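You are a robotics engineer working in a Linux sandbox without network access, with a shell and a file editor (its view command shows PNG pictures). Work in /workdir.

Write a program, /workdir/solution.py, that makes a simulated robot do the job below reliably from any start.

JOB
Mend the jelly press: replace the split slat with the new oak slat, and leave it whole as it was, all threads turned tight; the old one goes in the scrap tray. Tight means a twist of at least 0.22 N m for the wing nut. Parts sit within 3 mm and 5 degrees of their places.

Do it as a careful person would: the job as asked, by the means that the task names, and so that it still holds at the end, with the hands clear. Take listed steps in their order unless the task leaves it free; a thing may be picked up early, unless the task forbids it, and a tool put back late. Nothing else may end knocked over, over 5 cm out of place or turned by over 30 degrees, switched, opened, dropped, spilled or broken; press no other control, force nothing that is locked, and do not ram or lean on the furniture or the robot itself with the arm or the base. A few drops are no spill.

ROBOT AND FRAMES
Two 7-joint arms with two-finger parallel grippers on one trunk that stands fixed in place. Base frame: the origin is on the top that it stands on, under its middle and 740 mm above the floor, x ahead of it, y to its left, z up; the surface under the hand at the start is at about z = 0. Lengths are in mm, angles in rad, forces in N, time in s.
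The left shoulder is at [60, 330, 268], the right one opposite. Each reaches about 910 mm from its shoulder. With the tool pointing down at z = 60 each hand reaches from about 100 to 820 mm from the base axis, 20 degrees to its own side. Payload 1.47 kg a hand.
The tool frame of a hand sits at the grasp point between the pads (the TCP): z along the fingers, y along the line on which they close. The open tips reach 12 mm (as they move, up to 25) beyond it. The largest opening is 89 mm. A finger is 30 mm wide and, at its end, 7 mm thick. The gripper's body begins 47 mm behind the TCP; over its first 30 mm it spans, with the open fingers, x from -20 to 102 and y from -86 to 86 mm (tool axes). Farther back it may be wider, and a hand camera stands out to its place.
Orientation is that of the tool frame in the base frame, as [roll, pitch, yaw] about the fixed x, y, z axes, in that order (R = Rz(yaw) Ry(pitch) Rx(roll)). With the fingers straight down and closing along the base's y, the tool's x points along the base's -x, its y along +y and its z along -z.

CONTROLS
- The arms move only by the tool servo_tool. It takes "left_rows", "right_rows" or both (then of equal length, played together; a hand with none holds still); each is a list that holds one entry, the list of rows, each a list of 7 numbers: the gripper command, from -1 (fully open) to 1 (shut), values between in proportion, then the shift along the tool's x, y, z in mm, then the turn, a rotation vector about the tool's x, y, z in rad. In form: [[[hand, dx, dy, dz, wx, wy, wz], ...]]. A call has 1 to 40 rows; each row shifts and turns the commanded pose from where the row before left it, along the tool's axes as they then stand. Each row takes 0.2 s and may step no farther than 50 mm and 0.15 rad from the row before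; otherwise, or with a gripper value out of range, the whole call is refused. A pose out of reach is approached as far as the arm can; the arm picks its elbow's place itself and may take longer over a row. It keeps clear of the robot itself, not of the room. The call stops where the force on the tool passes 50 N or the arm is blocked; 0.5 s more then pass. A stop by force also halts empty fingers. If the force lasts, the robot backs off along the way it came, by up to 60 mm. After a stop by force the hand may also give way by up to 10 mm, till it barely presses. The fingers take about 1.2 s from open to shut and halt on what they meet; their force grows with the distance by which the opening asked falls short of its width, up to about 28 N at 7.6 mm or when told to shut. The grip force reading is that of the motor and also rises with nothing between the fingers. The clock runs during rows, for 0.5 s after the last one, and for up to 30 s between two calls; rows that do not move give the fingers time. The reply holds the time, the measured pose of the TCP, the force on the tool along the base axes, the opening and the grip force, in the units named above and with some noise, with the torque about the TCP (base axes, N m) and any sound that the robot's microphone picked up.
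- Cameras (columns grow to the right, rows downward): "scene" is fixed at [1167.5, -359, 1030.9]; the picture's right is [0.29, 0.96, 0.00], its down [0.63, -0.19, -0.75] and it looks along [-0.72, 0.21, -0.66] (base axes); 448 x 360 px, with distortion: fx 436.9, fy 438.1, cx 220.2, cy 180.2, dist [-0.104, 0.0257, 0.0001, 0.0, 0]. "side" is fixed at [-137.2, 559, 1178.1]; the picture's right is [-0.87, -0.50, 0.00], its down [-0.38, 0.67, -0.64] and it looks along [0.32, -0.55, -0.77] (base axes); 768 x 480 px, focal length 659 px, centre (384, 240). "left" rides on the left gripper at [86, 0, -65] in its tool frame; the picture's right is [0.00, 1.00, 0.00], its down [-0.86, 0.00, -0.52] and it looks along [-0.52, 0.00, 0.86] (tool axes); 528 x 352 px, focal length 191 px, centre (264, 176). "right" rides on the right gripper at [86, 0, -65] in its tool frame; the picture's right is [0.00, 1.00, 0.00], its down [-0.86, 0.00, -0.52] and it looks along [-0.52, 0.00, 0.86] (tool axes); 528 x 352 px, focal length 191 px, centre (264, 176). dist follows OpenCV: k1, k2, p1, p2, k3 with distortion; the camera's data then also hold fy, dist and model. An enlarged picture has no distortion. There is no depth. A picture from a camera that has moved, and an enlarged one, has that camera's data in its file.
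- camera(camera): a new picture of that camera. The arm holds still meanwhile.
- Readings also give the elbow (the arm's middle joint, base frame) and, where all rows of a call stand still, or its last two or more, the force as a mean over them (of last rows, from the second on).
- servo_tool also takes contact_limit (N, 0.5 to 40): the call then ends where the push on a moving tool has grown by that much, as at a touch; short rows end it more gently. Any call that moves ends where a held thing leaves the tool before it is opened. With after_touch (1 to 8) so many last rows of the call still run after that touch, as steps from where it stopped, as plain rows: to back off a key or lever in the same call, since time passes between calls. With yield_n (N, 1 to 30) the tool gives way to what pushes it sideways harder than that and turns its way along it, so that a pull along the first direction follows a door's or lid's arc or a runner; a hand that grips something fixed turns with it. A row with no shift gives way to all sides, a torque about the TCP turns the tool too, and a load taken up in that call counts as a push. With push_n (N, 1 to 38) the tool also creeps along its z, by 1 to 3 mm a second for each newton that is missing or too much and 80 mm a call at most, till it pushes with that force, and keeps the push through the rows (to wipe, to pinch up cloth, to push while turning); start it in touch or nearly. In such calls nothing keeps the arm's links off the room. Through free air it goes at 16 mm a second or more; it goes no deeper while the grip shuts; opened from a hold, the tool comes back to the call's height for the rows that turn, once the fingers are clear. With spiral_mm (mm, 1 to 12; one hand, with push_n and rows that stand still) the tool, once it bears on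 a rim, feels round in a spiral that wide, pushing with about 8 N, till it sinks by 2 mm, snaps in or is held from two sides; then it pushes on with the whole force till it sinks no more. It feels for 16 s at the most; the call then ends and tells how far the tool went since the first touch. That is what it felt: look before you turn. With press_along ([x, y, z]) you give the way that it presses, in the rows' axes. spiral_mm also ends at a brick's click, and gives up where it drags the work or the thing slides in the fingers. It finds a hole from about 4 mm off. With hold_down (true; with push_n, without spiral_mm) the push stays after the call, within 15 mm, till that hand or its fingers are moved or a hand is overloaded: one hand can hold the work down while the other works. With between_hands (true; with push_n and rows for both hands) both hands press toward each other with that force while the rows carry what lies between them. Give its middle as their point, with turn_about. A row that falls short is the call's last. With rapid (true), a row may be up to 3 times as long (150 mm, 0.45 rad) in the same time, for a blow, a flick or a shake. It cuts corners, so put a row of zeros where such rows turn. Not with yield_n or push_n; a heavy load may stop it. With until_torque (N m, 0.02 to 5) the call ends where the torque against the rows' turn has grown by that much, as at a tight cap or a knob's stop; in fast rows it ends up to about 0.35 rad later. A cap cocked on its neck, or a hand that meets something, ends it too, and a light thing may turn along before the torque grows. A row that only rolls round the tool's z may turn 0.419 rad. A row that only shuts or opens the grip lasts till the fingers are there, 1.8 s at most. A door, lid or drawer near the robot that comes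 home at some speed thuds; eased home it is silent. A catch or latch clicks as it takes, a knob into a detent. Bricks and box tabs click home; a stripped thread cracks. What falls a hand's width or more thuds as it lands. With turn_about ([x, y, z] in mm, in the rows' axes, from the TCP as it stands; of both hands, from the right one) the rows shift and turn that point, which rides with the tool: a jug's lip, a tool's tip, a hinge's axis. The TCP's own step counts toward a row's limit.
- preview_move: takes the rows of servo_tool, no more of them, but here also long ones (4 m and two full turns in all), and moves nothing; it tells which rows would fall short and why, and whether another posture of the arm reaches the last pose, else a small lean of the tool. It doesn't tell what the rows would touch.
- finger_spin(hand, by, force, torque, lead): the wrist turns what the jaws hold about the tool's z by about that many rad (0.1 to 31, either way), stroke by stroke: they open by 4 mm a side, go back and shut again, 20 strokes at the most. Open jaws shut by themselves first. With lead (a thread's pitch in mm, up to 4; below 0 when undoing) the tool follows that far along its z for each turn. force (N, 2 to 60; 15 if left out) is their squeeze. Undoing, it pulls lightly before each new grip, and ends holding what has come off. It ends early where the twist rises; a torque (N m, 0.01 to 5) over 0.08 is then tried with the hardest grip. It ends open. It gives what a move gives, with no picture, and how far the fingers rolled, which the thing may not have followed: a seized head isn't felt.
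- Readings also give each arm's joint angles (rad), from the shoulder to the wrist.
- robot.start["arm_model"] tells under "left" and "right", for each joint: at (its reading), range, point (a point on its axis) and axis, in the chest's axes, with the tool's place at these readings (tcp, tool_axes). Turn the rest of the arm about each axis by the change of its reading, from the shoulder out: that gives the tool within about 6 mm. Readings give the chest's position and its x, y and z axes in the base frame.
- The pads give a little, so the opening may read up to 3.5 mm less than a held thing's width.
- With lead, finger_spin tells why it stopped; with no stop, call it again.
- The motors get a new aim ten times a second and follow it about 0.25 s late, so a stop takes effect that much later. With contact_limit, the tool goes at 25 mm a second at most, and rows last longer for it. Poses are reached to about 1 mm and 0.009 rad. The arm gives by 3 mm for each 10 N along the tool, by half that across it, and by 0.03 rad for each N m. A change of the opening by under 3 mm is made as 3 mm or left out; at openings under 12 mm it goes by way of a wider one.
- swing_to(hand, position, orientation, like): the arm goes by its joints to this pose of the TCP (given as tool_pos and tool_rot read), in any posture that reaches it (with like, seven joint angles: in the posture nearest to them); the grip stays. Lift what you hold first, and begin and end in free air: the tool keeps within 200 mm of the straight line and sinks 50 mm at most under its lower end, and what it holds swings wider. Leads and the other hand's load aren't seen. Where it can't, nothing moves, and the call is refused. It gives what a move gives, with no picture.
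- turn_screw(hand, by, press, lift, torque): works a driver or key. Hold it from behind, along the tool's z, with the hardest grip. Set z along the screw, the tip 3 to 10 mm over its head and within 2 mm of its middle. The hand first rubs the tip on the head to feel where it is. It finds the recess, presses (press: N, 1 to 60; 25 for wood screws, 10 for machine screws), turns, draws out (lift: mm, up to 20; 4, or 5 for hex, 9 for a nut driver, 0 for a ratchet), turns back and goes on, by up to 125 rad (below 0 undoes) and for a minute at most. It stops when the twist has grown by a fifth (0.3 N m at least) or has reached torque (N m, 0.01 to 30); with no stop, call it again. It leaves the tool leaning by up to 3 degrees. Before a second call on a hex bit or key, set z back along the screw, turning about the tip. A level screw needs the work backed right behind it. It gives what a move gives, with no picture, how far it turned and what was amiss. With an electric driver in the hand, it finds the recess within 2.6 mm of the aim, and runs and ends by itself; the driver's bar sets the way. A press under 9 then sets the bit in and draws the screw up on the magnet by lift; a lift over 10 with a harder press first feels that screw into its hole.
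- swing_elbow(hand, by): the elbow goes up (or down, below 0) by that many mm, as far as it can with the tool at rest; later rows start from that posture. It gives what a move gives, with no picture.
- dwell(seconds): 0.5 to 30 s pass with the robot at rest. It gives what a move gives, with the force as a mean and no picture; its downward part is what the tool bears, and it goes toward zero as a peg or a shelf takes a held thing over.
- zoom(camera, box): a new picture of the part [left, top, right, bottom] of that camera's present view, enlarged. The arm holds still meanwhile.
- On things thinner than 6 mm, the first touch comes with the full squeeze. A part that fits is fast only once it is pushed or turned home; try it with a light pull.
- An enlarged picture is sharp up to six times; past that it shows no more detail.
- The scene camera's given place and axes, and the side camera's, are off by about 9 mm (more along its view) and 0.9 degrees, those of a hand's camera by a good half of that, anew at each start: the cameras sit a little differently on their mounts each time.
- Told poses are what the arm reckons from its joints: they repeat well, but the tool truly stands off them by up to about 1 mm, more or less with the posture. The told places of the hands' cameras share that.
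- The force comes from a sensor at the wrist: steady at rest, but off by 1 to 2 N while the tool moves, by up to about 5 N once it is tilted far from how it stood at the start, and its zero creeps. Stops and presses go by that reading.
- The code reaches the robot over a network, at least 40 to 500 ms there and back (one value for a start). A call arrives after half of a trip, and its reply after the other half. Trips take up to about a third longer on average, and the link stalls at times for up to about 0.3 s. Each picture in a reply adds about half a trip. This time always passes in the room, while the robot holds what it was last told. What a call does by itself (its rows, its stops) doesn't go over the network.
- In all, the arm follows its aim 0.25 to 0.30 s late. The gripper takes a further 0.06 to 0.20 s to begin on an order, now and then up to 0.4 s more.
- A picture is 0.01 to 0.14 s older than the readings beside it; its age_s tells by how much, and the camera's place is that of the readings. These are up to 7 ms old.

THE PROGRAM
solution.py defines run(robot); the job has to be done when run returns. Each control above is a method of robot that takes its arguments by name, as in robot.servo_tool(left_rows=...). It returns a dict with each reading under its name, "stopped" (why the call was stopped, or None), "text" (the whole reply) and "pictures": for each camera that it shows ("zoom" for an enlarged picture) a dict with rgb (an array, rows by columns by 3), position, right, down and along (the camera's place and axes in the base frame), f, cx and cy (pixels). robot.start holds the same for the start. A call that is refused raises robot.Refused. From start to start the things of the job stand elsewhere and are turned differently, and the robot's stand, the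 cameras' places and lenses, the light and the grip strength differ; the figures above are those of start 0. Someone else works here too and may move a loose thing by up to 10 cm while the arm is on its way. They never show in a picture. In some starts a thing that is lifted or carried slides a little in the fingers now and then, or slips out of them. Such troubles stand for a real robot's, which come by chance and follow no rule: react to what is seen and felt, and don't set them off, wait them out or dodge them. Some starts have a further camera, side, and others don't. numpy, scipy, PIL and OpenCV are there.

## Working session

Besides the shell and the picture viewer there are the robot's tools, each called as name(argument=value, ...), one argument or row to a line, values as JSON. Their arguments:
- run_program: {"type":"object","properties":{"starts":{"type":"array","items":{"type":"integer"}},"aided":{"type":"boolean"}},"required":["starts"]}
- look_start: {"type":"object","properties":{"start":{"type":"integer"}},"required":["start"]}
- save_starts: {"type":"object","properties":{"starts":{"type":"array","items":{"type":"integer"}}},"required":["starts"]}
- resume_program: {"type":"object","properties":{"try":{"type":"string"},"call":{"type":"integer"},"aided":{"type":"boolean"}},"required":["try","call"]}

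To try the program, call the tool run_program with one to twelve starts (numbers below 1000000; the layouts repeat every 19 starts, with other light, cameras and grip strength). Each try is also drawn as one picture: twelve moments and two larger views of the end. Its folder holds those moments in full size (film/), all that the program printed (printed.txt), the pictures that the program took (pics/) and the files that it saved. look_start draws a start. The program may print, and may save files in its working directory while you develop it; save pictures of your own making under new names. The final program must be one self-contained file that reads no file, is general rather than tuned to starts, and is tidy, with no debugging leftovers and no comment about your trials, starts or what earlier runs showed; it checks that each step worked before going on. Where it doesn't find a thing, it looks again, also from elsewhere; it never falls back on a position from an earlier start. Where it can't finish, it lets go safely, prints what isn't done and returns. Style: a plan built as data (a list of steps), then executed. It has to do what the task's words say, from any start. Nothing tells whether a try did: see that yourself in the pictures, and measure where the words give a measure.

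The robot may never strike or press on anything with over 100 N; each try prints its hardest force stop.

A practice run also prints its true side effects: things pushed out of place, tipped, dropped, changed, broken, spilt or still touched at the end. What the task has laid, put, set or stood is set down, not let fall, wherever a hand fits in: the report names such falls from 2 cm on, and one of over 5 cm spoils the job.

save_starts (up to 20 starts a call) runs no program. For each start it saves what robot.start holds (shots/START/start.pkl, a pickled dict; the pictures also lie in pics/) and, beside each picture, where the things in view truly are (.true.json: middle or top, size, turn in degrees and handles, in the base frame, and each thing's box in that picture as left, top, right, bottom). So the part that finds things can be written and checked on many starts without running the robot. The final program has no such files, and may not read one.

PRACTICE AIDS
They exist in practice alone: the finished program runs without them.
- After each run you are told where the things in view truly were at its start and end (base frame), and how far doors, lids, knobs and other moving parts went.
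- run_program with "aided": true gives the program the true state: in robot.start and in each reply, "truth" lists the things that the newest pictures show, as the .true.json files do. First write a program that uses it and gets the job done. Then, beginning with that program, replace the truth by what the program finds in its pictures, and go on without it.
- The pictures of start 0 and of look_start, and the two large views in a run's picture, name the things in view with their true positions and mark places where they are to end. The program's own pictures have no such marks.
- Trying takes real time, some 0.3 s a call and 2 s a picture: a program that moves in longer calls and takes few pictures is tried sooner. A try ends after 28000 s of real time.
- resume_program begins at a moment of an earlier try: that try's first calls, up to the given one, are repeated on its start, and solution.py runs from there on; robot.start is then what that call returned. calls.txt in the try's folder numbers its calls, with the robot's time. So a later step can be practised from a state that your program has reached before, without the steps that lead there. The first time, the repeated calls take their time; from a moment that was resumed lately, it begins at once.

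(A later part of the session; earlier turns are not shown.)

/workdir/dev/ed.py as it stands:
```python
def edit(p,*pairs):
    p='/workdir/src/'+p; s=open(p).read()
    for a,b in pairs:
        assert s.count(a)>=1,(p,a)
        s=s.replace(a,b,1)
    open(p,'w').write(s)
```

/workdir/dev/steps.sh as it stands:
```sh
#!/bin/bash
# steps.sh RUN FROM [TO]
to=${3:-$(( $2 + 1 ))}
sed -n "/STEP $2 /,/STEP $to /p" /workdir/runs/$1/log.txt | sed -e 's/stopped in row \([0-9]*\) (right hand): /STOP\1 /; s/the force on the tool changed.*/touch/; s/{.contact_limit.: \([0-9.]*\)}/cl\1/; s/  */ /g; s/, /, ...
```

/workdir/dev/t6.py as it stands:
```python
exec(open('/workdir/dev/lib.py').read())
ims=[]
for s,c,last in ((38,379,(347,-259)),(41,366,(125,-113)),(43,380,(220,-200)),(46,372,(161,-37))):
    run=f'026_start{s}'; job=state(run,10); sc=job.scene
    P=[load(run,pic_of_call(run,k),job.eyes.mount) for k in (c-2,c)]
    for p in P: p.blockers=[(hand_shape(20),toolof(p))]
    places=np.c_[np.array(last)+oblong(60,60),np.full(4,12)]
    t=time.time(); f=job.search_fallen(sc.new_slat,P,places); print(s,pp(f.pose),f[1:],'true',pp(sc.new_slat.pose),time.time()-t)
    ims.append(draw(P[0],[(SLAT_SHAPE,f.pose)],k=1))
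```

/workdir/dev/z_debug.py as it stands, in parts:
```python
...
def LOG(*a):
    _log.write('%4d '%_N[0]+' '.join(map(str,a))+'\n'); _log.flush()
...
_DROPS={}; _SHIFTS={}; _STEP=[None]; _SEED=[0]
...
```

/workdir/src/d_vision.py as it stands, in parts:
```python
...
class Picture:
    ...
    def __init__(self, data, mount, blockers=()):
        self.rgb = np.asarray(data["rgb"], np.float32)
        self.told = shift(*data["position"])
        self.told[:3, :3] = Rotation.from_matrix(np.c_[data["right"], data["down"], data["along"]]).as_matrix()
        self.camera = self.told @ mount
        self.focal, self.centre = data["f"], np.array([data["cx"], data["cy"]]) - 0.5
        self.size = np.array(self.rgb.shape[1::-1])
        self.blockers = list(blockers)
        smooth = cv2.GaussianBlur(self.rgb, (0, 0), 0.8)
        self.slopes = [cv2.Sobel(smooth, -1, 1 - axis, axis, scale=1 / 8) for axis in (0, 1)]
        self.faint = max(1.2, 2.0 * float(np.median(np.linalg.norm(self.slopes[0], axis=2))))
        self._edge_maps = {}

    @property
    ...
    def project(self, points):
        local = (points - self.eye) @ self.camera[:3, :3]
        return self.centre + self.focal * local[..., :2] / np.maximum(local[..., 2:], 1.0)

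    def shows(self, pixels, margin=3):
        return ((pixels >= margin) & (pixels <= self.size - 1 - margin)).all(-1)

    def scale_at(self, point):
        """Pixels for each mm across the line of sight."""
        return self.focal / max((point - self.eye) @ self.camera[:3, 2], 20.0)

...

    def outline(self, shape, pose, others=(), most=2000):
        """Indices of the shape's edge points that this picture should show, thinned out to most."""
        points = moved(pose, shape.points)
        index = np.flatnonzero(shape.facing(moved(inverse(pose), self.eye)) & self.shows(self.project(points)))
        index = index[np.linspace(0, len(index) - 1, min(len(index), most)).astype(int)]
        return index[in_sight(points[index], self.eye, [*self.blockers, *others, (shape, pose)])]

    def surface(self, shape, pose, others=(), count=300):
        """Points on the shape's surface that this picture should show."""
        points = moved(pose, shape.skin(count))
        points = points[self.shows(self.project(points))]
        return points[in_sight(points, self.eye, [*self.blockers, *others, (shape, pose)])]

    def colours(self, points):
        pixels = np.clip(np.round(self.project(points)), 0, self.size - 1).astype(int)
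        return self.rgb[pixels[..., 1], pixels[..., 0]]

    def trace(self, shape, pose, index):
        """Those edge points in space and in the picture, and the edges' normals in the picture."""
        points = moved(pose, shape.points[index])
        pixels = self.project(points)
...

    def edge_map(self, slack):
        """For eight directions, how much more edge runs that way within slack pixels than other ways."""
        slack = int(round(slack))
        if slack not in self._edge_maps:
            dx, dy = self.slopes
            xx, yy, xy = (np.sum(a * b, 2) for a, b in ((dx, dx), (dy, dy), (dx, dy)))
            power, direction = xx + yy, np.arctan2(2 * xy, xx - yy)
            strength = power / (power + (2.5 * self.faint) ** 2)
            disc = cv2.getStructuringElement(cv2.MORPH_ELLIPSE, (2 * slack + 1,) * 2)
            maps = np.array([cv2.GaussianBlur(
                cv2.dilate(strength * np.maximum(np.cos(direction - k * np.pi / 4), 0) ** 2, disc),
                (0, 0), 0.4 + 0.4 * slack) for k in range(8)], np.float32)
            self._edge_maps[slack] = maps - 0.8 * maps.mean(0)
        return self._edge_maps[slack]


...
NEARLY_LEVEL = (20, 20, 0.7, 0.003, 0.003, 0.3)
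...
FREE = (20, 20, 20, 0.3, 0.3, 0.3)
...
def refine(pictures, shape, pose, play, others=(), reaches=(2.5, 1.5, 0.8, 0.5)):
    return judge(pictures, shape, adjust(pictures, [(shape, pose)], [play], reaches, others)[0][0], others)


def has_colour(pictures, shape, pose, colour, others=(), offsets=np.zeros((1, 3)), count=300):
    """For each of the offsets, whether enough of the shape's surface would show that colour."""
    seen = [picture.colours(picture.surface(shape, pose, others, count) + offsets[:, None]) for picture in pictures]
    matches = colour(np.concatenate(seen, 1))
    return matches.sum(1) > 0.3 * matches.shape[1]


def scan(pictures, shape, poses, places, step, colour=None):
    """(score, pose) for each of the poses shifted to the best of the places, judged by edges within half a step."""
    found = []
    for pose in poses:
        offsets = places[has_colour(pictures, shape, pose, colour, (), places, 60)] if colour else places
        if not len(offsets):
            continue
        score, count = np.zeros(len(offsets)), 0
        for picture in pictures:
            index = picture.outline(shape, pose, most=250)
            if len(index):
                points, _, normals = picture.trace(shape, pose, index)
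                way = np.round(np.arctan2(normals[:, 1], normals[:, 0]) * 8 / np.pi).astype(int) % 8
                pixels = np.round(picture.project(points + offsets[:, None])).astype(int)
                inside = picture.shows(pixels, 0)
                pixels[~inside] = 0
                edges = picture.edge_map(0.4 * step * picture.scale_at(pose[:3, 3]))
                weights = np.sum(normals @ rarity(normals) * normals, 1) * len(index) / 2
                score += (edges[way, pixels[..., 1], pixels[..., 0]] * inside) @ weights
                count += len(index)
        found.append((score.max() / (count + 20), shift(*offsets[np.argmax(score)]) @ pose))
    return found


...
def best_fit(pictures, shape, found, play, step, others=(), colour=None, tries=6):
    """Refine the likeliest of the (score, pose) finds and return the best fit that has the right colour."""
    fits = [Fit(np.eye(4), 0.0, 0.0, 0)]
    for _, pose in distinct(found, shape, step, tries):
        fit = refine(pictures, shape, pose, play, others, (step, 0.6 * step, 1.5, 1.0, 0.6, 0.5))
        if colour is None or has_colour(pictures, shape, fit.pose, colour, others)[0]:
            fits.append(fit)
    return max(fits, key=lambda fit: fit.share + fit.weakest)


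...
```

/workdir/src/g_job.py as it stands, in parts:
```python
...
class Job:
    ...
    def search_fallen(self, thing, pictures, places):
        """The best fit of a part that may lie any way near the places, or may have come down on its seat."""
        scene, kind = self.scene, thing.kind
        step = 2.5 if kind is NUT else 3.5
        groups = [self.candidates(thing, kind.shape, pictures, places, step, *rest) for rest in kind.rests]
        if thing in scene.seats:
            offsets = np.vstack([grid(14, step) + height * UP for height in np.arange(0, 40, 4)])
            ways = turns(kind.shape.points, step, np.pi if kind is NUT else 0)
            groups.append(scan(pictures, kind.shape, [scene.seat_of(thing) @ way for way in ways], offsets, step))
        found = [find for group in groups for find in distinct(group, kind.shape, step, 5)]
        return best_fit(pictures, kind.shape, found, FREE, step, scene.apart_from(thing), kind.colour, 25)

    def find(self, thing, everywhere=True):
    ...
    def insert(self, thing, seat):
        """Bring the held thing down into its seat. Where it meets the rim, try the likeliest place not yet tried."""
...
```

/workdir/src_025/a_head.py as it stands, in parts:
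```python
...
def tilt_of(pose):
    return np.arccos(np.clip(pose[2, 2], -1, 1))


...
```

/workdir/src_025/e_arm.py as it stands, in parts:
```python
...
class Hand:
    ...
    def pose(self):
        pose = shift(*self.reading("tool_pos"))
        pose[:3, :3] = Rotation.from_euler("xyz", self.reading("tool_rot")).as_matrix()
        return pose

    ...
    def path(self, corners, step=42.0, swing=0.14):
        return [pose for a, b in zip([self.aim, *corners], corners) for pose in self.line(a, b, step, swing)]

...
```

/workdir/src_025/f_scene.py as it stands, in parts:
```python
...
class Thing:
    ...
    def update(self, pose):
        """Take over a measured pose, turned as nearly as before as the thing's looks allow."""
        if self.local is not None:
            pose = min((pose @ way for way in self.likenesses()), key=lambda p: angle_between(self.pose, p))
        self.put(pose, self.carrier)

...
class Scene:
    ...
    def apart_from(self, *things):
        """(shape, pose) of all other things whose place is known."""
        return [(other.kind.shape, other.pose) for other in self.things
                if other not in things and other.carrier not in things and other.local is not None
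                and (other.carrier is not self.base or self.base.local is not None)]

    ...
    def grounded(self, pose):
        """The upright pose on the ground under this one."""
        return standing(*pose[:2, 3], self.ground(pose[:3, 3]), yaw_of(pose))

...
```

```bash
cd /workdir && python - <<'E'
import sys; sys.path.insert(0,'dev')
from ed import edit
edit('d_vision.py',
('''def has_colour(pictures, shape, pose, colour, others=(), offsets=np.zeros((1, 3)), count=300):
    """For each of the offsets, whether enough of the shape's surface would show that colour."""
''','''def colour_share(pictures, shape, pose, colour, others=(), offsets=np.zeros((1, 3)), count=300):
    """For each of the offsets, the share of the shape's visible surface that would have that colour."""
'''),
('''    return matches.sum(1) > 0.3 * matches.shape[1]
''','''    return matches.sum(1) / max(matches.shape[1], 1)
'''),
('places[has_colour(pictures, shape, pose, colour, (), places, 60)]','places[colour_share(pictures, shape, pose, colour, (), places, 80) > 0.2]'),
('has_colour(pictures, shape, fit.pose, colour, others)[0]:','colour_share(pictures, shape, fit.pose, colour, others)[0] > 0.3:'))
edit('g_job.py',
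('''        return best_fit(pictures, kind.shape, found, FREE, step, scene.apart_from(thing), kind.colour, 25)
''','''        fit = best_fit(pictures, kind.shape, found, FREE, step, others, kind.colour, 25)
        upright = refine(pictures, kind.shape, scene.grounded(fit.pose), NEARLY_LEVEL, others, (4, 2.5, 1.5, 0.8, 0.5))
        return upright if tilt_of(fit.pose) < 0.15 and upright.share > fit.share - 0.05 > 0 else fit
'''),
('''        scene, kind = self.scene, thing.kind
        step = 2.5''','''        scene, kind, others = self.scene, thing.kind, self.scene.apart_from(thing)
        step = 2.5'''))
E
sed -i 's/^for s,c,last in .*/for s,c,last in ((38,379,(347,-259)),(41,366,(125,-113)),(43,380,(220,-200)),(46,372,(161,-37)))[:int(os.environ.get("N",4))]:/' dev/t6.py; N=1 python -m cProfile -s tottime dev/t6.py | head -22; nproc
```

```text
38 [ 248.13 -268.73   12.92] yaw 91.17 tilt 3.34 (0.7668393782383419, np.float64(0.45149234439167546), 183) true [ 252.59 -267.47   12.06] yaw 90.97 tilt 0.07 81.76396179199219
         2086131 function calls (2071420 primitive calls) in 83.077 seconds

   Ordered by: internal time

   ncalls  tottime  percall  cumtime  percall filename:lineno(function)
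    13289   26.984    0.002   27.026    0.002 d_vision.py:23(project)
       21   17.665    0.841   78.251    3.726 d_vision.py:184(scan)
    70853    9.132    0.000    9.132    0.000 {method 'reduce' of 'numpy.ufunc' objects}
     5805    5.593    0.001   13.876    0.002 d_vision.py:27(shows)
     1898    5.099    0.003   12.593    0.007 d_vision.py:51(colours)
      949    2.673    0.003   19.237    0.020 d_vision.py:177(colour_share)
    65002    1.782    0.000    1.782    0.000 {method 'astype' of 'numpy.ndarray' objects}
     5768    1.550    0.000    1.550    0.000 {method 'round' of 'numpy.ndarray' objects}
     2847    1.410    0.000    1.410    0.000 _methods.py:98(_clip)
     3957    1.326    0.000    4.742    0.001 b_shape.py:114(in_sight)
      949    1.312    0.001    1.425    0.002 c_parts.py:84(is_oak)
    18877    1.151    0.000    1.707    0.000 _linalg.py:557(inv)
    25527    0.961    0.000    0.988    0.000 a_head.py:59(moved)
    12560    0.720    0.000    0.865    0.000 _linalg.py:2380(det)
      945    0.272    0.000    0.565    0.001 d_vision.py:62(edges_near)
    11011    0.220    0.000    0.469    0.000 _linalg.py:2623(norm)
2
```

```bash
cd /workdir && python - <<'E'
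import sys; sys.path.insert(0,'dev')
from ed import edit
edit('d_vision.py',
('''        self._edge_maps = {}
''','''        self.edge_map, self.mask = functools.cache(self._edge_map), functools.cache(self._mask)
'''),
('''    def shows(self, pixels, margin=3):
        return ((pixels >= margin) & (pixels <= self.size - 1 - margin)).all(-1)
''','''    def shows(self, pixels):
        return ((pixels >= 3) & (pixels <= self.size - 4)).all(-1)
'''),
('''    def outline(self''','''    def sample(self, layers, points, offsets, layer=0):
        """What a stack of maps of this picture holds at the points, moved by each offset; 0 outside the picture."""
        if not len(points):
            return np.zeros((len(offsets), 0))
        axes, (width, height) = self.camera[:3, :3], self.size
        x, y, z = np.float32((points - self.eye) @ axes).T[:, None] + np.float32(offsets @ axes).T[..., None]
        scale = np.float32(self.focal) / np.maximum(z, 1)
        columns, rows = x * scale + np.float32(self.centre[0]), y * scale + np.float32(self.centre[1])
        columns[(rows < 0) | (rows > height - 1)] = -2
        return cv2.remap(layers.reshape(-1, width), columns, rows + np.float32(layer * height), cv2.INTER_NEAREST)

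    def outline(self'''),
('''    def colours(self, points):
        pixels = np.clip(np.round(self.project(points)), 0, self.size - 1).astype(int)
        return self.rgb[pixels[..., 1], pixels[..., 0]]
''','''    def colours(self, points):
        columns, rows = np.round(self.project(points)).astype(int).T
        return self.rgb[rows, columns]

    def _mask(self, colour):
        return np.float32(colour(self.rgb))
'''),
('''    def edge_map(self, slack):
        """For eight directions, how much more edge runs that way within slack pixels than other ways."""
        slack = int(round(slack))
        if slack not in self._edge_maps:
            dx, dy = self.slopes
            xx, yy, xy = (np.sum(a * b, 2) for a, b in ((dx, dx), (dy, dy), (dx, dy)))
            power, direction = xx + yy, np.arctan2(2 * xy, xx - yy)
            strength = power / (power + (2.5 * self.faint) ** 2)
            disc = cv2.getStructuringElement(cv2.MORPH_ELLIPSE, (2 * slack + 1,) * 2)
            maps = np.array([cv2.GaussianBlur(
                cv2.dilate(strength * np.maximum(np.cos(direction - k * np.pi / 4), 0) ** 2, disc),
                (0, 0), 0.4 + 0.4 * slack) for k in range(8)], np.float32)
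            self._edge_maps[slack] = maps - 0.8 * maps.mean(0)
        return self._edge_maps[slack]
''','''    def _edge_map(self, slack):
        """For eight directions, how much more edge runs that way within slack pixels than other ways."""
        dx, dy = self.slopes
        xx, yy, xy = (np.sum(a * b, 2) for a, b in ((dx, dx), (dy, dy), (dx, dy)))
        power, direction = xx + yy, np.arctan2(2 * xy, xx - yy)
        strength = power / (power + (2.5 * self.faint) ** 2)
        disc = cv2.getStructuringElement(cv2.MORPH_ELLIPSE, (2 * slack + 1,) * 2)
        maps = [cv2.dilate(strength * np.maximum(np.cos(direction - k * np.pi / 4), 0) ** 2, disc) for k in range(8)]
        maps = np.float32([cv2.GaussianBlur(layer, (0, 0), 0.4 + 0.4 * slack) for layer in maps])
        return maps - 0.8 * maps.mean(0)
'''),
('''    seen = [picture.colours(picture.surface(shape, pose, others, count) + offsets[:, None]) for picture in pictures]
    matches = colour(np.concatenate(seen, 1))
''','''    matches = np.hstack([picture.sample(picture.mask(colour), picture.surface(shape, pose, others, count), offsets)
                         for picture in pictures])
'''),
('''                pixels = np.round(picture.project(points + offsets[:, None])).astype(int)
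                inside = picture.shows(pixels, 0)
                pixels[~inside] = 0
                edges = picture.edge_map(0.4 * step * picture.scale_at(pose[:3, 3]))
''','''                edges = picture.edge_map(round(0.4 * step * picture.scale_at(pose[:3, 3])))
'''),
('''(edges[way, pixels[..., 1], pixels[..., 0]] * inside) @ weights''','''picture.sample(edges, points, offsets, way) @ weights'''))
E
python dev/t6.py
```

```text
38 [ 248.13 -268.73   12.92] yaw 91.17 tilt 3.34 (0.7668393782383419, np.float64(0.45149234439167546), 183) true [ 252.59 -267.47   12.06] yaw 90.97 tilt 0.07 19.67854332923889
41 [ 208.33 -157.97   11.46] yaw 89.83 tilt 0.02 (0.7371134020618557, np.float64(0.554187798105344), 184) true [ 208.23 -158.37   12.17] yaw -89.59 tilt 0.09 22.056743621826172
43 [ 308.67 -171.83   13.33] yaw -86.21 tilt 1.72 (0.7857142857142857, np.float64(0.6737646843026286), 172) true [ 310.93 -171.16   12.5 ] yaw -86.67 tilt 0.04 25.54163146018982
46 [ 202.41 -123.08   12.89] yaw 80.67 tilt 0.09 (0.6504854368932039, np.float64(0.4564184883120551), 196) true [ 201.19 -123.18   12.27] yaw 81.63 tilt 0.01 23.966064929962158
```

```bash
cd /workdir && python - <<'E'
import sys; sys.path.insert(0,'dev')
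from ed import edit
edit('g_job.py',('upright.share > fit.share - 0.05 > 0','upright.share > 0.8 * fit.share > 0'))
E
cat > /tmp/inj.py <<'E'
_run2=run
def run(robot):
    rng=np.random.default_rng(int(np.asarray(robot.start['pictures']['right']['rgb'],float).sum()))
    steps=[int(k) for k in rng.choice([3,4,5,6,7,9,10,10,11,12,13,14,15],3,replace=False)]
    _DROPS.update({k:None for k in steps})
    _SHIFTS.update({k:(None,float(rng.uniform(30,100))) for k in range(10,16) if k not in steps and rng.random()<.5})
    LOG('INJECT plan',_DROPS,_SHIFTS)
    _run2(robot)
E
./build.sh dev/z_debug.py /tmp/inj.py
```

```text
(no output)
```

run_program(
  starts=[39,40,42,44,45,47,48,49],
  aided=true,
)

```text
start 39: the program ran to its end; ended at 1018 s after 537 calls; force stops 0; side effects: none; picture: runs/027_start39/film.png
truly, at the start (base frame, mm): jelly press base middle [375.0, -82.0, 109.0], turned -113.0 degrees; oak slat middle [311.0, -332.0, 52.0], turned -89.0 degrees; oak slat middle [331.0, -92.0, 68.0], turned -77.0 degrees; oak slat middle [345.0, -117.0, 68.0], turned -41.0 degrees; oak slat middle [371.0, -128.0, 68.0], turned -5.0 degrees; oak slat middle [399.0, -122.0, 68.0], turned 31.0 degrees; oak slat middle [418.0, -100.0, 68.0], turned 67.0 degrees; oak slat middle [420.0, -72.0, 68.0], turned 103.0 degrees; oak slat middle [406.0, -47.0, 68.0], turned 139.0 degrees; oak slat middle [379.0, -36.0, 68.0], turned 175.0 degrees; oak slat middle [352.0, -43.0, 68.0], turned -149.0 degrees; cage hoop middle [375.0, -82.0, 104.0], turned -113.0 degrees; filling collar middle [375.0, -82.0, 123.0], turned -113.0 degrees; press yoke middle [375.0, -82.0, 183.0], turned -113.0 degrees; wing nut middle [410.0, -2.0, 202.0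], turned -113.0 degrees; wing nut middle [341.0, -162.0, 202.0], turned -113.0 degrees
truly, at the end (base frame, mm): jelly press base middle [376.0, -82.0, 109.0], turned -113.0 degrees; oak slat middle [268.0, -187.0, 23.0], turned 168.0 degrees; oak slat middle [331.0, -92.0, 68.0], turned -77.0 degrees; oak slat middle [345.0, -117.0, 68.0], turned -41.0 degrees; oak slat middle [372.0, -128.0, 68.0], turned -5.0 degrees; oak slat middle [399.0, -121.0, 68.0], turned 31.0 degrees; oak slat middle [418.0, -100.0, 68.0], turned 67.0 degrees; oak slat middle [420.0, -71.0, 68.0], turned 103.0 degrees; oak slat middle [406.0, -47.0, 68.0], turned 139.0 degrees; oak slat middle [380.0, -36.0, 68.0], turned 175.0 degrees; oak slat middle [352.0, -42.0, 68.0], turned -149.0 degrees; cage hoop middle [159.0, 0.0, 9.0], turned -145.0 degrees; filling collar middle [436.0, 87.0, 30.0], turned -173.0 degrees; press yoke middle [315.0, 81.0, 70.0], turned -113.0 degrees; wing nut middle [362.0, 123.0, 23.0], turned -118.0 degrees; wing nut middle [466.0, -200.0, 23.0], turned -113.0 degrees
hoop: it slipped out of the fingers
split slat: it slipped out of the fingers
new slat: it slipped out of the fingers
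new slat: something stood in the way
new slat: something stood in the way
new slat: something stood in the way
new slat: something stood in the way
new slat: the new slat was not where it had been
Stopped: the new slat could not be brought. Not done: put in the new slat; put the hoop back; put the collar back; put the yoke back; screw the second wing nut on tight; screw the first wing nut on tight; look the press over

start 40: the program ran to its end; ended at 538 s after 304 calls; force stops 0; side effects: none; picture: runs/027_start40/film.png
truly, at the start (base frame, mm): jelly press base middle [289.0, -9.0, 109.0], turned -111.0 degrees; oak slat middle [196.0, -220.0, 52.0], turned -94.0 degrees; oak slat middle [245.0, -21.0, 68.0], turned -75.0 degrees; oak slat middle [260.0, -45.0, 68.0], turned -39.0 degrees; oak slat middle [286.0, -55.0, 68.0], turned -3.0 degrees; oak slat middle [314.0, -48.0, 68.0], turned 33.0 degrees; oak slat middle [332.0, -26.0, 68.0], turned 69.0 degrees; oak slat middle [334.0, 3.0, 68.0], turned 105.0 degrees; cage hoop middle [289.0, -9.0, 104.0], turned -111.0 degrees; filling collar middle [289.0, -9.0, 123.0], turned -111.0 degrees; press yoke middle [289.0, -9.0, 183.0], turned -111.0 degrees; wing nut middle [321.0, 72.0, 202.0], turned -111.0 degrees; wing nut middle [257.0, -90.0, 202.0], turned -111.0 degrees; scrap tray inside top [309.0, -231.0, 16.0], turned -12.0 degrees
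truly, at the end (base frame, mm): jelly press base middle [290.0, -9.0, 109.0], turned -111.0 degrees; oak slat middle [196.0, -220.0, 52.0], turned -94.0 degrees; oak slat middle [245.0, -20.0, 68.0], turned -75.0 degrees; oak slat middle [260.0, -44.0, 68.0], turned -39.0 degrees; oak slat middle [287.0, -55.0, 68.0], turned -3.0 degrees; oak slat middle [314.0, -47.0, 68.0], turned 33.0 degrees; oak slat middle [332.0, -25.0, 68.0], turned 69.0 degrees; oak slat middle [334.0, 3.0, 68.0], turned 105.0 degrees; oak slat middle [319.0, 27.0, 68.0], turned 141.0 degrees; oak slat middle [292.0, 37.0, 68.0], turned 177.0 degrees; oak slat middle [265.0, 30.0, 68.0], turned -147.0 degrees; cage hoop middle [290.0, -9.0, 104.0], turned -111.0 degrees; filling collar middle [290.0, -9.0, 123.0], turned -111.0 degrees; press yoke middle [290.0, -9.0, 183.0], turned -111.0 degrees; wing nut middle [260.0, 172.0, 23.0], turned 64.0 degrees; wing nut middle [63.0, 255.0, 8.0], turned 10.0 degrees
second wing nut: it slipped out of the fingers
second wing nut: the hand cannot get at the second wing nut
second wing nut: the hand cannot get at the second wing nut
second wing nut: the hand cannot get at the second wing nut
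second wing nut: the hand cannot get at the second wing nut
second wing nut: the hand cannot get at the second wing nut
Stopped: the second wing nut could not be brought. Not done: take off the second wing nut; take off the yoke; take off the collar; take off the hoop; find the split slat; lay the split slat in the scrap tray; put in the new slat; put the hoop back; put the collar back; put the yoke back; screw the second wing nut on tight; screw the first wing nut on tight; look the press over

start 42: the program ran to its end; ended at 536 s after 273 calls; force stops 0; side effects: none; picture: runs/027_start42/film.png
truly, at the start (base frame, mm): jelly press base middle [354.0, 58.0, 109.0], turned -129.0 degrees; oak slat middle [268.0, -258.0, 52.0], turned -95.0 degrees; oak slat middle [308.0, 61.0, 68.0], turned -93.0 degrees; oak slat middle [315.0, 33.0, 68.0], turned -57.0 degrees; oak slat middle [337.0, 15.0, 68.0], turned -21.0 degrees; oak slat middle [366.0, 14.0, 68.0], turned 15.0 degrees; oak slat middle [390.0, 29.0, 68.0], turned 51.0 degrees; oak slat middle [400.0, 55.0, 68.0], turned 87.0 degrees; oak slat middle [393.0, 83.0, 68.0], turned 123.0 degrees; oak slat middle [371.0, 101.0, 68.0], turned 159.0 degrees; oak slat middle [342.0, 103.0, 68.0], turned -165.0 degrees; cage hoop middle [354.0, 58.0, 104.0], turned -129.0 degrees; filling collar middle [354.0, 58.0, 123.0], turned -129.0 degrees; press yoke middle [354.0, 58.0, 183.0], turned -129.0 degrees; wing nut middle [409.0, 125.0, 202.0], turned -129.0 degrees; wing nut middle [299.0, -9.0, 202.0], turned -129.0 degrees
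truly, at the end (base frame, mm): jelly press base middle [354.0, 57.0, 109.0], turned -129.0 degrees; oak slat middle [268.0, -259.0, 52.0], turned -95.0 degrees; oak slat middle [308.0, 61.0, 68.0], turned -93.0 degrees; oak slat middle [316.0, 32.0, 68.0], turned -57.0 degrees; oak slat middle [338.0, 15.0, 68.0], turned -21.0 degrees; oak slat middle [366.0, 13.0, 68.0], turned 15.0 degrees; oak slat middle [389.0, 29.0, 68.0], turned 51.0 degrees; oak slat middle [400.0, 55.0, 68.0], turned 87.0 degrees; oak slat middle [393.0, 82.0, 68.0], turned 123.0 degrees; oak slat middle [370.0, 101.0, 68.0], turned 159.0 degrees; oak slat middle [342.0, 102.0, 68.0], turned -165.0 degrees; cage hoop middle [352.0, 60.0, 105.0], turned -129.0 degrees; filling collar middle [352.0, 61.0, 124.0], turned -129.0 degrees; press yoke middle [344.0, 75.0, 195.0], turned -130.0 degrees; wing nut middle [427.0, -61.0, 23.0], turned -64.0 degrees; wing nut middle [367.0, -79.0, 23.0], turned 119.0 degrees
yoke: it slipped out of the fingers
Stopped: the press was not found. Not done: take off the yoke; take off the collar; take off the hoop; find the split slat; lay the split slat in the scrap tray; put in the new slat; put the hoop back; put the collar back; put the yoke back; screw the second wing nut on tight; screw the first wing nut on tight; look the press over

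start 44: the program ran to its end; ended at 614 s after 318 calls; force stops 0; side effects: none; picture: runs/027_start44/film.png
truly, at the start (base frame, mm): jelly press base middle [237.0, -73.0, 109.0], turned -87.0 degrees; oak slat middle [205.0, -235.0, 52.0], turned -90.0 degrees; oak slat middle [201.0, -101.0, 68.0], turned -51.0 degrees; oak slat middle [225.0, -117.0, 68.0], turned -15.0 degrees; oak slat middle [253.0, -116.0, 68.0], turned 21.0 degrees; oak slat middle [275.0, -98.0, 68.0], turned 57.0 degrees; oak slat middle [283.0, -70.0, 68.0], turned 93.0 degrees; oak slat middle [273.0, -44.0, 68.0], turned 129.0 degrees; oak slat middle [249.0, -28.0, 68.0], turned 165.0 degrees; oak slat middle [221.0, -30.0, 68.0], turned -159.0 degrees; oak slat middle [198.0, -47.0, 68.0], turned -123.0 degrees; cage hoop middle [237.0, -73.0, 104.0], turned -87.0 degrees; filling collar middle [237.0, -73.0, 123.0], turned -87.0 degrees; press yoke middle [237.0, -73.0, 183.0], turned -87.0 degrees; wing nut middle [233.0, 14.0, 202.0], turned -87.0 degrees; wing nut middle [241.0, -160.0, 202.0], turned -87.0 degrees
truly, at the end (base frame, mm): jelly press base middle [237.0, -73.0, 109.0], turned -87.0 degrees; oak slat middle [205.0, -235.0, 52.0], turned -90.0 degrees; oak slat middle [225.0, -117.0, 68.0], turned -15.0 degrees; oak slat middle [254.0, -115.0, 68.0], turned 21.0 degrees; oak slat middle [276.0, -98.0, 68.0], turned 57.0 degrees; oak slat middle [283.0, -70.0, 68.0], turned 93.0 degrees; oak slat middle [249.0, -28.0, 68.0], turned 165.0 degrees; oak slat middle [221.0, -30.0, 68.0], turned -159.0 degrees; oak slat middle [199.0, -47.0, 68.0], turned -123.0 degrees; cage hoop middle [238.0, -72.0, 105.0], turned -87.0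 degrees; filling collar middle [217.0, 109.0, 30.0], turned -87.0 degrees; press yoke middle [312.0, 61.0, 70.0], turned -87.0 degrees; wing nut middle [360.0, 3.0, 23.0], turned 120.0 degrees; wing nut middle [336.0, -203.0, 23.0], turned -88.0 degrees; split slat middle [191.0, -75.0, 68.0], turned -87.0 degrees; scrap tray inside top [317.0, -297.0, 16.0], turned -90.0 degrees
hoop: it slipped out of the fingers
Stopped: the press was not found. Not done: take off the hoop; find the split slat; lay the split slat in the scrap tray; put in the new slat; put the hoop back; put the collar back; put the yoke back; screw the second wing nut on tight; screw the first wing nut on tight; look the press over

start 45: the program ran to its end; ended at 1435 s after 791 calls; force stops 0; side effects: jp split was dropped, not set down; picture: runs/027_start45/film.png
truly, at the start (base frame, mm): jelly press base middle [371.0, 90.0, 109.0], turned -77.0 degrees; oak slat middle [274.0, -224.0, 52.0], turned -96.0 degrees; oak slat middle [341.0, 56.0, 68.0], turned -41.0 degrees; oak slat middle [367.0, 45.0, 68.0], turned -5.0 degrees; oak slat middle [395.0, 51.0, 68.0], turned 31.0 degrees; oak slat middle [414.0, 72.0, 68.0], turned 67.0 degrees; oak slat middle [416.0, 101.0, 68.0], turned 103.0 degrees; oak slat middle [402.0, 125.0, 68.0], turned 139.0 degrees; oak slat middle [329.0, 108.0, 68.0], turned -113.0 degrees; cage hoop middle [371.0, 90.0, 104.0], turned -77.0 degrees; filling collar middle [371.0, 90.0, 123.0], turned -77.0 degrees; press yoke middle [371.0, 90.0, 183.0], turned -77.0 degrees; wing nut middle [352.0, 175.0, 202.0], turned -77.0 degrees; wing nut middle [391.0, 6.0, 202.0], turned -77.0 degrees; split slat middle [326.0,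 80.0, 68.0], turned -77.0 degrees; scrap tray inside top [379.0, -298.0, 16.0], turned -96.0 degrees
truly, at the end (base frame, mm): jelly press base middle [371.0, 89.0, 109.0], turned -77.0 degrees; oak slat middle [326.0, 79.0, 68.0], turned -77.0 degrees; oak slat middle [340.0, 55.0, 68.0], turned -41.0 degrees; oak slat middle [366.0, 44.0, 68.0], turned -5.0 degrees; oak slat middle [394.0, 50.0, 68.0], turned 31.0 degrees; oak slat middle [413.0, 71.0, 68.0], turned 67.0 degrees; oak slat middle [416.0, 99.0, 68.0], turned 103.0 degrees; oak slat middle [401.0, 123.0, 68.0], turned 139.0 degrees; cage hoop middle [371.0, 91.0, 105.0], turned -106.0 degrees; filling collar middle [370.0, 90.0, 124.0], turned 22.0 degrees; press yoke middle [370.0, 90.0, 183.0], turned -78.0 degrees; wing nut middle [168.0, 168.0, 8.0], turned 134.0 degrees; wing nut middle [390.0, 4.0, 202.0], turned -77.0 degrees; split slat middle [378.0, -299.0, 27.0], turned -96.0 degrees; scrap tray inside top [379.0, -298.0, 16.0], turned -96.0 degrees; scrap tray middle [379.0, -298.0, 25.0], turned -96.0 degrees
split slat: it slipped out of the fingers
new slat: the new slat was not where it had been
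hoop: the hoop was not where it had been
collar: it slipped out of the fingers
first wing nut: it slipped out of the fingers
first wing nut: the hand cannot get at the first wing nut
first wing nut: the hand cannot get at the first wing nut
first wing nut: the hand cannot get at the first wing nut
first wing nut: the hand cannot get at the first wing nut
first wing nut: the hand cannot get at the first wing nut
Stopped: the first wing nut could not be brought. Not done: screw the first wing nut on tight; look the press over

start 47: the program ran to its end; ended at 370 s after 164 calls; force stops 0; side effects: none; picture: runs/027_start47/film.png
truly, at the start (base frame, mm): jelly press base middle [294.0, 107.0, 109.0], turned -113.0 degrees; oak slat middle [251.0, -208.0, 52.0], turned -85.0 degrees; oak slat middle [250.0, 96.0, 68.0], turned -77.0 degrees; oak slat middle [264.0, 72.0, 68.0], turned -41.0 degrees; oak slat middle [291.0, 61.0, 68.0], turned -5.0 degrees; oak slat middle [318.0, 68.0, 68.0], turned 31.0 degrees; oak slat middle [337.0, 89.0, 68.0], turned 67.0 degrees; oak slat middle [339.0, 117.0, 68.0], turned 103.0 degrees; oak slat middle [325.0, 142.0, 68.0], turned 139.0 degrees; oak slat middle [298.0, 153.0, 68.0], turned 175.0 degrees; oak slat middle [271.0, 146.0, 68.0], turned -149.0 degrees; cage hoop middle [294.0, 107.0, 104.0], turned -113.0 degrees; filling collar middle [294.0, 107.0, 123.0], turned -113.0 degrees; press yoke middle [294.0, 107.0, 183.0], turned -113.0 degrees; wing nut middle [328.0, 187.0, 202.0], turned -113.0 degrees; wing nut middle [261.0, 27.0, 202.0], turned -113.0 degrees
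truly, at the end (base frame, mm): jelly press base middle [295.0, 107.0, 109.0], turned -113.0 degrees; oak slat middle [251.0, -208.0, 52.0], turned -85.0 degrees; oak slat middle [250.0, 97.0, 68.0], turned -77.0 degrees; oak slat middle [265.0, 72.0, 68.0], turned -41.0 degrees; oak slat middle [291.0, 61.0, 68.0], turned -5.0 degrees; oak slat middle [318.0, 68.0, 68.0], turned 31.0 degrees; oak slat middle [337.0, 89.0, 68.0], turned 67.0 degrees; oak slat middle [340.0, 117.0, 68.0], turned 103.0 degrees; oak slat middle [325.0, 142.0, 68.0], turned 139.0 degrees; oak slat middle [299.0, 153.0, 68.0], turned 175.0 degrees; oak slat middle [271.0, 146.0, 68.0], turned -149.0 degrees; cage hoop middle [295.0, 107.0, 104.0], turned -113.0 degrees; filling collar middle [295.0, 107.0, 123.0], turned -113.0 degrees; press yoke middle [295.0, 107.0, 183.0], turned -113.0 degrees; wing nut middle [234.0, 382.0, 8.0], turned -71.0 degrees; wing nut middle [261.0, 27.0, 202.0], turned -113.0 degrees
first wing nut: it slipped out of the fingers
Stopped: the first wing nut was not found. Not done: take off the first wing nut; take off the second wing nut; take off the yoke; take off the collar; take off the hoop; find the split slat; lay the split slat in the scrap tray; put in the new slat; put the hoop back; put the collar back; put the yoke back; screw the second wing nut on tight; screw the first wing nut on tight; look the press over

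start 48: the program ran to its end; ended at 1207 s after 528 calls; force stops 0; side effects: none; picture: runs/027_start48/film.png
truly, at the start (base frame, mm): jelly press base middle [228.0, -81.0, 109.0], turned -65.0 degrees; oak slat middle [222.0, -375.0, 52.0], turned -87.0 degrees; oak slat middle [205.0, -121.0, 68.0], turned -29.0 degrees; oak slat middle [233.0, -126.0, 68.0], turned 7.0 degrees; oak slat middle [259.0, -115.0, 68.0], turned 43.0 degrees; oak slat middle [273.0, -90.0, 68.0], turned 79.0 degrees; oak slat middle [270.0, -62.0, 68.0], turned 115.0 degrees; oak slat middle [251.0, -41.0, 68.0], turned 151.0 degrees; oak slat middle [197.0, -47.0, 68.0], turned -137.0 degrees; oak slat middle [183.0, -72.0, 68.0], turned -101.0 degrees; cage hoop middle [228.0, -81.0, 104.0], turned -65.0 degrees; filling collar middle [228.0, -81.0, 123.0], turned -65.0 degrees; press yoke middle [228.0, -81.0, 183.0], turned -65.0 degrees; wing nut middle [192.0, -2.0, 202.0], turned -65.0 degrees; wing nut middle [264.0, -160.0, 202.0], turned -65.0 degrees; scrap tray inside top [331.0, -352.0, 16.0], turned 126.0 degrees
truly, at the end (base frame, mm): jelly press base middle [229.0, -80.0, 109.0], turned -65.0 degrees; oak slat middle [188.0, -99.0, 68.0], turned 115.0 degrees; oak slat middle [234.0, -125.0, 68.0], turned 7.0 degrees; oak slat middle [260.0, -114.0, 68.0], turned 43.0 degrees; oak slat middle [274.0, -90.0, 68.0], turned 78.0 degrees; oak slat middle [270.0, -61.0, 68.0], turned 115.0 degrees; oak slat middle [251.0, -40.0, 68.0], turned 151.0 degrees; oak slat middle [198.0, -47.0, 68.0], turned -137.0 degrees; oak slat middle [184.0, -72.0, 68.0], turned -101.0 degrees; cage hoop middle [231.0, -79.0, 105.0], turned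 -86.0 degrees; filling collar middle [224.0, -82.0, 129.0], turned -53.0 degrees; press yoke middle [338.0, -13.0, 70.0], turned -95.0 degrees; wing nut middle [310.0, 58.0, 23.0], turned -95.0 degrees; wing nut middle [347.0, -215.0, 23.0], turned -79.0 degrees; split slat middle [330.0, -352.0, 27.0], turned 56.0 degrees; scrap tray inside top [332.0, -352.0, 16.0], turned 126.0 degrees
truly, parts that move: fruit cabinet fifth third drawer slides from 0 (shut) to 296 (open) mm: 0 at the start, 0 to 0 on the way, 0 at the end; egg timer dial turns from 0 (shut) to 300 (open) degrees: 0 at the start, 0 to 0 on the way, 0 at the end
hoop: it slipped out of the fingers
hoop: the hoop was not where it had been
collar: it slipped out of the fingers
Stopped: the collar was not found. Not done: put the collar back; put the yoke back; screw the second wing nut on tight; screw the first wing nut on tight; look the press over

start 49: the program ran to its end; ended at 812 s after 427 calls; force stops 0; side effects: none; picture: runs/027_start49/film.png
truly, at the start (base frame, mm): jelly press base middle [349.0, -18.0, 109.0], turned -72.0 degrees; oak slat middle [310.0, -172.0, 52.0], turned -90.0 degrees; oak slat middle [321.0, -55.0, 68.0], turned -36.0 degrees; oak slat middle [348.0, -64.0, 68.0], turned 0.0 degrees; oak slat middle [375.0, -56.0, 68.0], turned 36.0 degrees; oak slat middle [392.0, -33.0, 68.0], turned 72.0 degrees; oak slat middle [392.0, -4.0, 68.0], turned 108.0 degrees; oak slat middle [376.0, 19.0, 68.0], turned 144.0 degrees; oak slat middle [349.0, 28.0, 68.0], turned 180.0 degrees; oak slat middle [305.0, -4.0, 68.0], turned -108.0 degrees; cage hoop middle [349.0, -18.0, 104.0], turned -72.0 degrees; filling collar middle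 [349.0, -18.0, 123.0], turned -72.0 degrees; press yoke middle [349.0, -18.0, 183.0], turned -72.0 degrees; wing nut middle [322.0, 65.0, 202.0], turned -72.0 degrees; wing nut middle [375.0, -101.0, 202.0], turned -72.0 degrees; split slat middle [305.0, -32.0, 68.0], turned -72.0 degrees
truly, at the end (base frame, mm): jelly press base middle [348.0, -19.0, 109.0], turned -73.0 degrees; oak slat middle [224.0, -110.0, 18.0], turned -180.0 degrees; oak slat middle [321.0, -56.0, 68.0], turned -37.0 degrees; oak slat middle [347.0, -65.0, 68.0], turned -1.0 degrees; oak slat middle [375.0, -56.0, 68.0], turned 35.0 degrees; oak slat middle [392.0, -33.0, 68.0], turned 71.0 degrees; oak slat middle [392.0, -5.0, 68.0], turned 107.0 degrees; oak slat middle [375.0, 18.0, 68.0], turned 144.0 degrees; oak slat middle [348.0, 27.0, 68.0], turned 179.0 degrees; oak slat middle [321.0, 19.0, 68.0], turned -145.0 degrees; oak slat middle [304.0, -4.0, 68.0], turned -108.0 degrees; cage hoop middle [161.0, 146.0, 9.0], turned -12.0 degrees; filling collar middle [163.0, -22.0, 18.0], turned 18.0 degrees; press yoke middle [391.0, 137.0, 70.0], turned -72.0 degrees; wing nut middle [281.0, 146.0, 23.0], turned -72.0 degrees; wing nut middle [462.0, -141.0, 23.0], turned -76.0 degrees
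new slat: it slipped out of the fingers
new slat: the hand cannot get at the new slat
new slat: the hand cannot get at the new slat
new slat: the hand cannot get at the new slat
new slat: the hand cannot get at the new slat
new slat: the hand cannot get at the new slat
Stopped: the new slat could not be brought. Not done: put in the new slat; put the hoop back; put the collar back; put the yoke back; screw the second wing nut on tight; screw the first wing nut on tight; look the press over
```

```bash
cd /workdir; for s in 39 49; do echo == $s; W=170 dev/steps.sh 027_start$s 10 11 | grep -v "fit_near \(yoke\|collar\|hoop\|first\|second\|scrap\|slat holder\|split\|press\)" | grep -v "^ [0-9]* t[0-9]* n[0-9]* g0.55 .* \(29[89]\|30[01]\)\.[0-9 ]*\] J7" | sed -n '12,42p'; done
```

```text
== 39
 396 preview every row is in reach
 397 t774 n18 g1.00 [ 324.5 -169.5 311.4] J7 0.42 F [0.2,0.3,0.0] Tz 0.01 w 62.0 ['heard: thud']
 397 INJECT drop new slat [ 324.35 -169.87 224.49] y-175.20 t0.26
 398 t776 n1 g1.00 [ 324.4 -169.5 311.4] J7 0.42 F [0.1,0.2,0.0] Tz 0.01 w 0.0 
 398 PRINT new slat: it slipped out of the fingers
 399 t777 n1 g0.55 [ 324.4 -169.5 311.4] J7 0.42 F [0.2,0.3,0.1] Tz 0.01 w 20.0 
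 400 t778 n1 g0.55 [ 324.2 -169.6 330.2] J7 0.42 F [0.3,0.3,0.3] Tz 0.02 w 20.0 
 404 FIT fit_near new slat 0.61/0.00 31 [ 324.44 -170.25 12. ] y-175.15 t0.00 d [ 0.18 -0.38 -0. ] 0.1s
 404 FIT fit_near new slat 0.65/0.00 42 [ 316.98 -173.87 12. ] y-175.24 t0.12 d [-7.28 -4. -0. ] 0.1s
 421 preview every row is in reach
 422 t814 n24 g0.55 [ 316.8 -174. 251.6] J7 -2.46 F [0.4,0.6,0.5] Tz 0.02 w 20.0 
 423 t819 n22 g0.55 [ 316.1 -173.8 141.7] J7 -2.47 F [0.1,0.4,0.0] Tz 0.01 w 20.0 cl8 
 424 FIT fit_near new slat 0.29/0.14 132 [ 318.5 -174.02 11.81] y-177.08 t0.06 d [ 1.52 -0.15 -0.19] 0.1s
 424 FIT fit_near new slat 0.46/0.29 145 [ 327.93 -177.01 11.87] y-154.75 t0.01 d [10.95 -3.14 -0.13] 0.1s
 425 preview right hand would fall short: row 11,12 (row 11: joint 2,4 at its end (1 is at the shoulder); short by 112.0 mm and 0.0 rad; another posture of the arm reache
 426 preview every row is in reach
 427 t826 n27 g0.55 [ 346.5 -168.4 254.2] J7 0.04 F [-0.4,0.1,-0.1] Tz 0.02 w 20.0 
 428 t829 n24 g0.55 [ 345.9 -167.2 228.3] J7 0.04 F [-1.2,2.2,-0.9] Tz 0.01 w 20.4 cl8 STOP8 touch
 428 PRINT new slat: something stood in the way
 429 t830 n3 g0.55 [ 346.1 -167.7 331.4] J7 0.04 F [-0.1,0.5,-0.3] Tz 0.04 w 20.0 
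 433 FIT fit_near new slat 0.48/0.34 32 [ 326.38 -175.87 11.99] y-166.66 t0.00 d [-1.55 1.14 -0.01] 0.0s
 433 FIT fit_near new slat 0.00/0.00 0 [0. 0. 0.] y0.00 t0.00 d [-327.93 177.01 -12. ] 0.1s
 436 t840 n5 g0.55 [ 310.7 -332.7 302.1] J7 0.09 F [-0.2,0.4,0.5] Tz 0.02 w 20.0 
 450 preview right hand would fall short: row 5,6 (row 5: joint 2,4 at its end (1 is at the shoulder); short by 81.0 mm and 0.0 rad; another posture of the arm reaches th
 451 preview every row is in reach
 452 t863 n7 g0.55 [ 306.1 -181.2 245.7] J7 0.26 F [0.4,0.2,-0.1] Tz 0.01 w 20.0 
 453 t868 n22 g0.55 [ 306.7 -181.6 141. ] J7 0.30 F [0.3,0.8,0.6] Tz -0.02 w 20.0 cl8 
 454 FIT fit_near new slat 0.30/0.06 56 [ 327.59 -174.5 12. ] y-167.50 t0.00 d [1.21 1.38 0. ] 0.1s
 454 FIT fit_near new slat 0.60/0.26 75 [ 312.96 -174.04 12. ] y171.40 t0.05 d [-13.42 1.83 0. ] 0.2s
 455 preview every row is in reach
 456 t875 n27 g0.55 [ 313.8 -174.1 253. ] J7 -2.14 F [0.1,0.2,0.4] Tz 0.01 w 20.0 
== 49
 310 t615 n23 g1.00 [306.1 -66. 232.3] J7 0.24 F [-0.7,0.1,0.1] Tz 0.0 w 62.8 ['heard: thud']
 310 INJECT drop new slat [305.4 -67.01 146.12] y-120.46 t0.46
 311 t617 n1 g1.00 [306. -66.1 232.2] J7 0.24 F [-0.7,0.1,0.1] Tz 0.0 w 0.0 
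 311 PRINT new slat: it slipped out of the fingers
 312 t618 n1 g0.55 [306. -66.1 232.1] J7 0.24 F [-0.8,0.1,0.2] Tz 0.01 w 20.0 
 313 t620 n3 g0.55 [305.5 -66.6 329.8] J7 0.23 F [-0.6,0.0,0.3] Tz 0.01 w 20.0 
 317 FIT fit_near new slat 0.09/0.07 72 [305.22 -66.49 12.01] y-123.00 t0.01 d [-0.07 0.62 0.01] 0.1s
 317 FIT fit_near new slat 0.00/0.00 0 [0. 0. 0.] y0.00 t0.00 d [-305.3 67.11 -12. ] 0.2s
 321 NOW oak slat [224.0,-110.0,18.0] -180.0 101
 321 mid [ 222.29 -111.72 17.62]
 321 FIT search_fallen new slat 0.80/0.68 251 [255.84 -91.23 25. ] y-162.74 t100.63 d [-49.46 -24.11 13. ] 2.4s
 332 t674 n7 g0.55 [263.3 144.6 302.1] J7 -0.05 F [-0.4,0.1,0.0] Tz 0.0 w 20.0 
 334 t676 n3 g0.55 [283.9 143.8 302. ] J7 -0.07 F [-0.6,-0.2,0.1] Tz 0.0 w 20.0 
 338 preview right hand would fall short: row 6,7,8 (row 6: joint 1,4 at its end (1 is at the shoulder); short by 10.0 mm and 0.0 rad; another posture of the arm reaches 
 338 PRINT new slat: the hand cannot get at the new slat
 339 t682 n1 g0.55 [ 429.9 -143.3 330. ] J7 0.19 F [-0.4,0.0,0.1] Tz 0.0 w 20.0 
 343 FIT fit_near new slat 0.67/0.41 161 [255.52 -90.39 25.29] y16.18 t100.62 d [-0.32 0.84 0.3 ] 0.1s
 360 preview right hand would fall short: row 6,7,8 (row 6: joint 1,4 at its end (1 is at the shoulder); short by 8.0 mm and 0.0 rad; another posture of the arm reaches t
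 360 PRINT new slat: the hand cannot get at the new slat
 361 t715 n1 g0.55 [ 430. -143.7 329.8] J7 0.23 F [-0.5,0.0,0.1] Tz 0.01 w 20.0 
 365 FIT fit_near new slat 0.73/0.48 161 [255.92 -90.66 25.46] y15.03 t100.61 d [ 0.4 -0.27 0.16] 0.1s
 382 preview right hand would fall short: row 6,7,8 (row 6: joint 1,4 at its end (1 is at the shoulder); short by 8.0 mm and 0.0 rad; another posture of the arm reaches t
 382 PRINT new slat: the hand cannot get at the new slat
 383 t748 n1 g0.55 [ 430.5 -144.5 330.3] J7 0.27 F [-0.3,-0.6,0.0] Tz 0.0 w 20.0 
 387 FIT fit_near new slat 0.73/0.41 161 [255.81 -90.7 25.75] y14.58 t100.60 d [-0.1 -0.05 0.29] 0.1s
 404 preview right hand would fall short: row 6,7,8 (row 6: joint 1,4 at its end (1 is at the shoulder); short by 7.0 mm and 0.0 rad; another posture of the arm reaches t
 404 PRINT new slat: the hand cannot get at the new slat
 405 t780 n1 g0.55 [ 429.5 -144.7 330.1] J7 0.35 F [-0.4,-0.2,0.1] Tz -0.01 w 20.0 
 409 FIT fit_near new slat 0.77/0.56 161 [256.04 -90.98 26.05] y14.13 t100.59 d [ 0.22 -0.27 0.3 ] 0.1s
 426 preview right hand would fall short: row 6,7,8 (row 6: joint 1,4 at its end (1 is at the shoulder); short by 7.0 mm and 0.0 rad; another posture of the arm reaches t
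 426 PRINT new slat: the hand cannot get at the new slat
```

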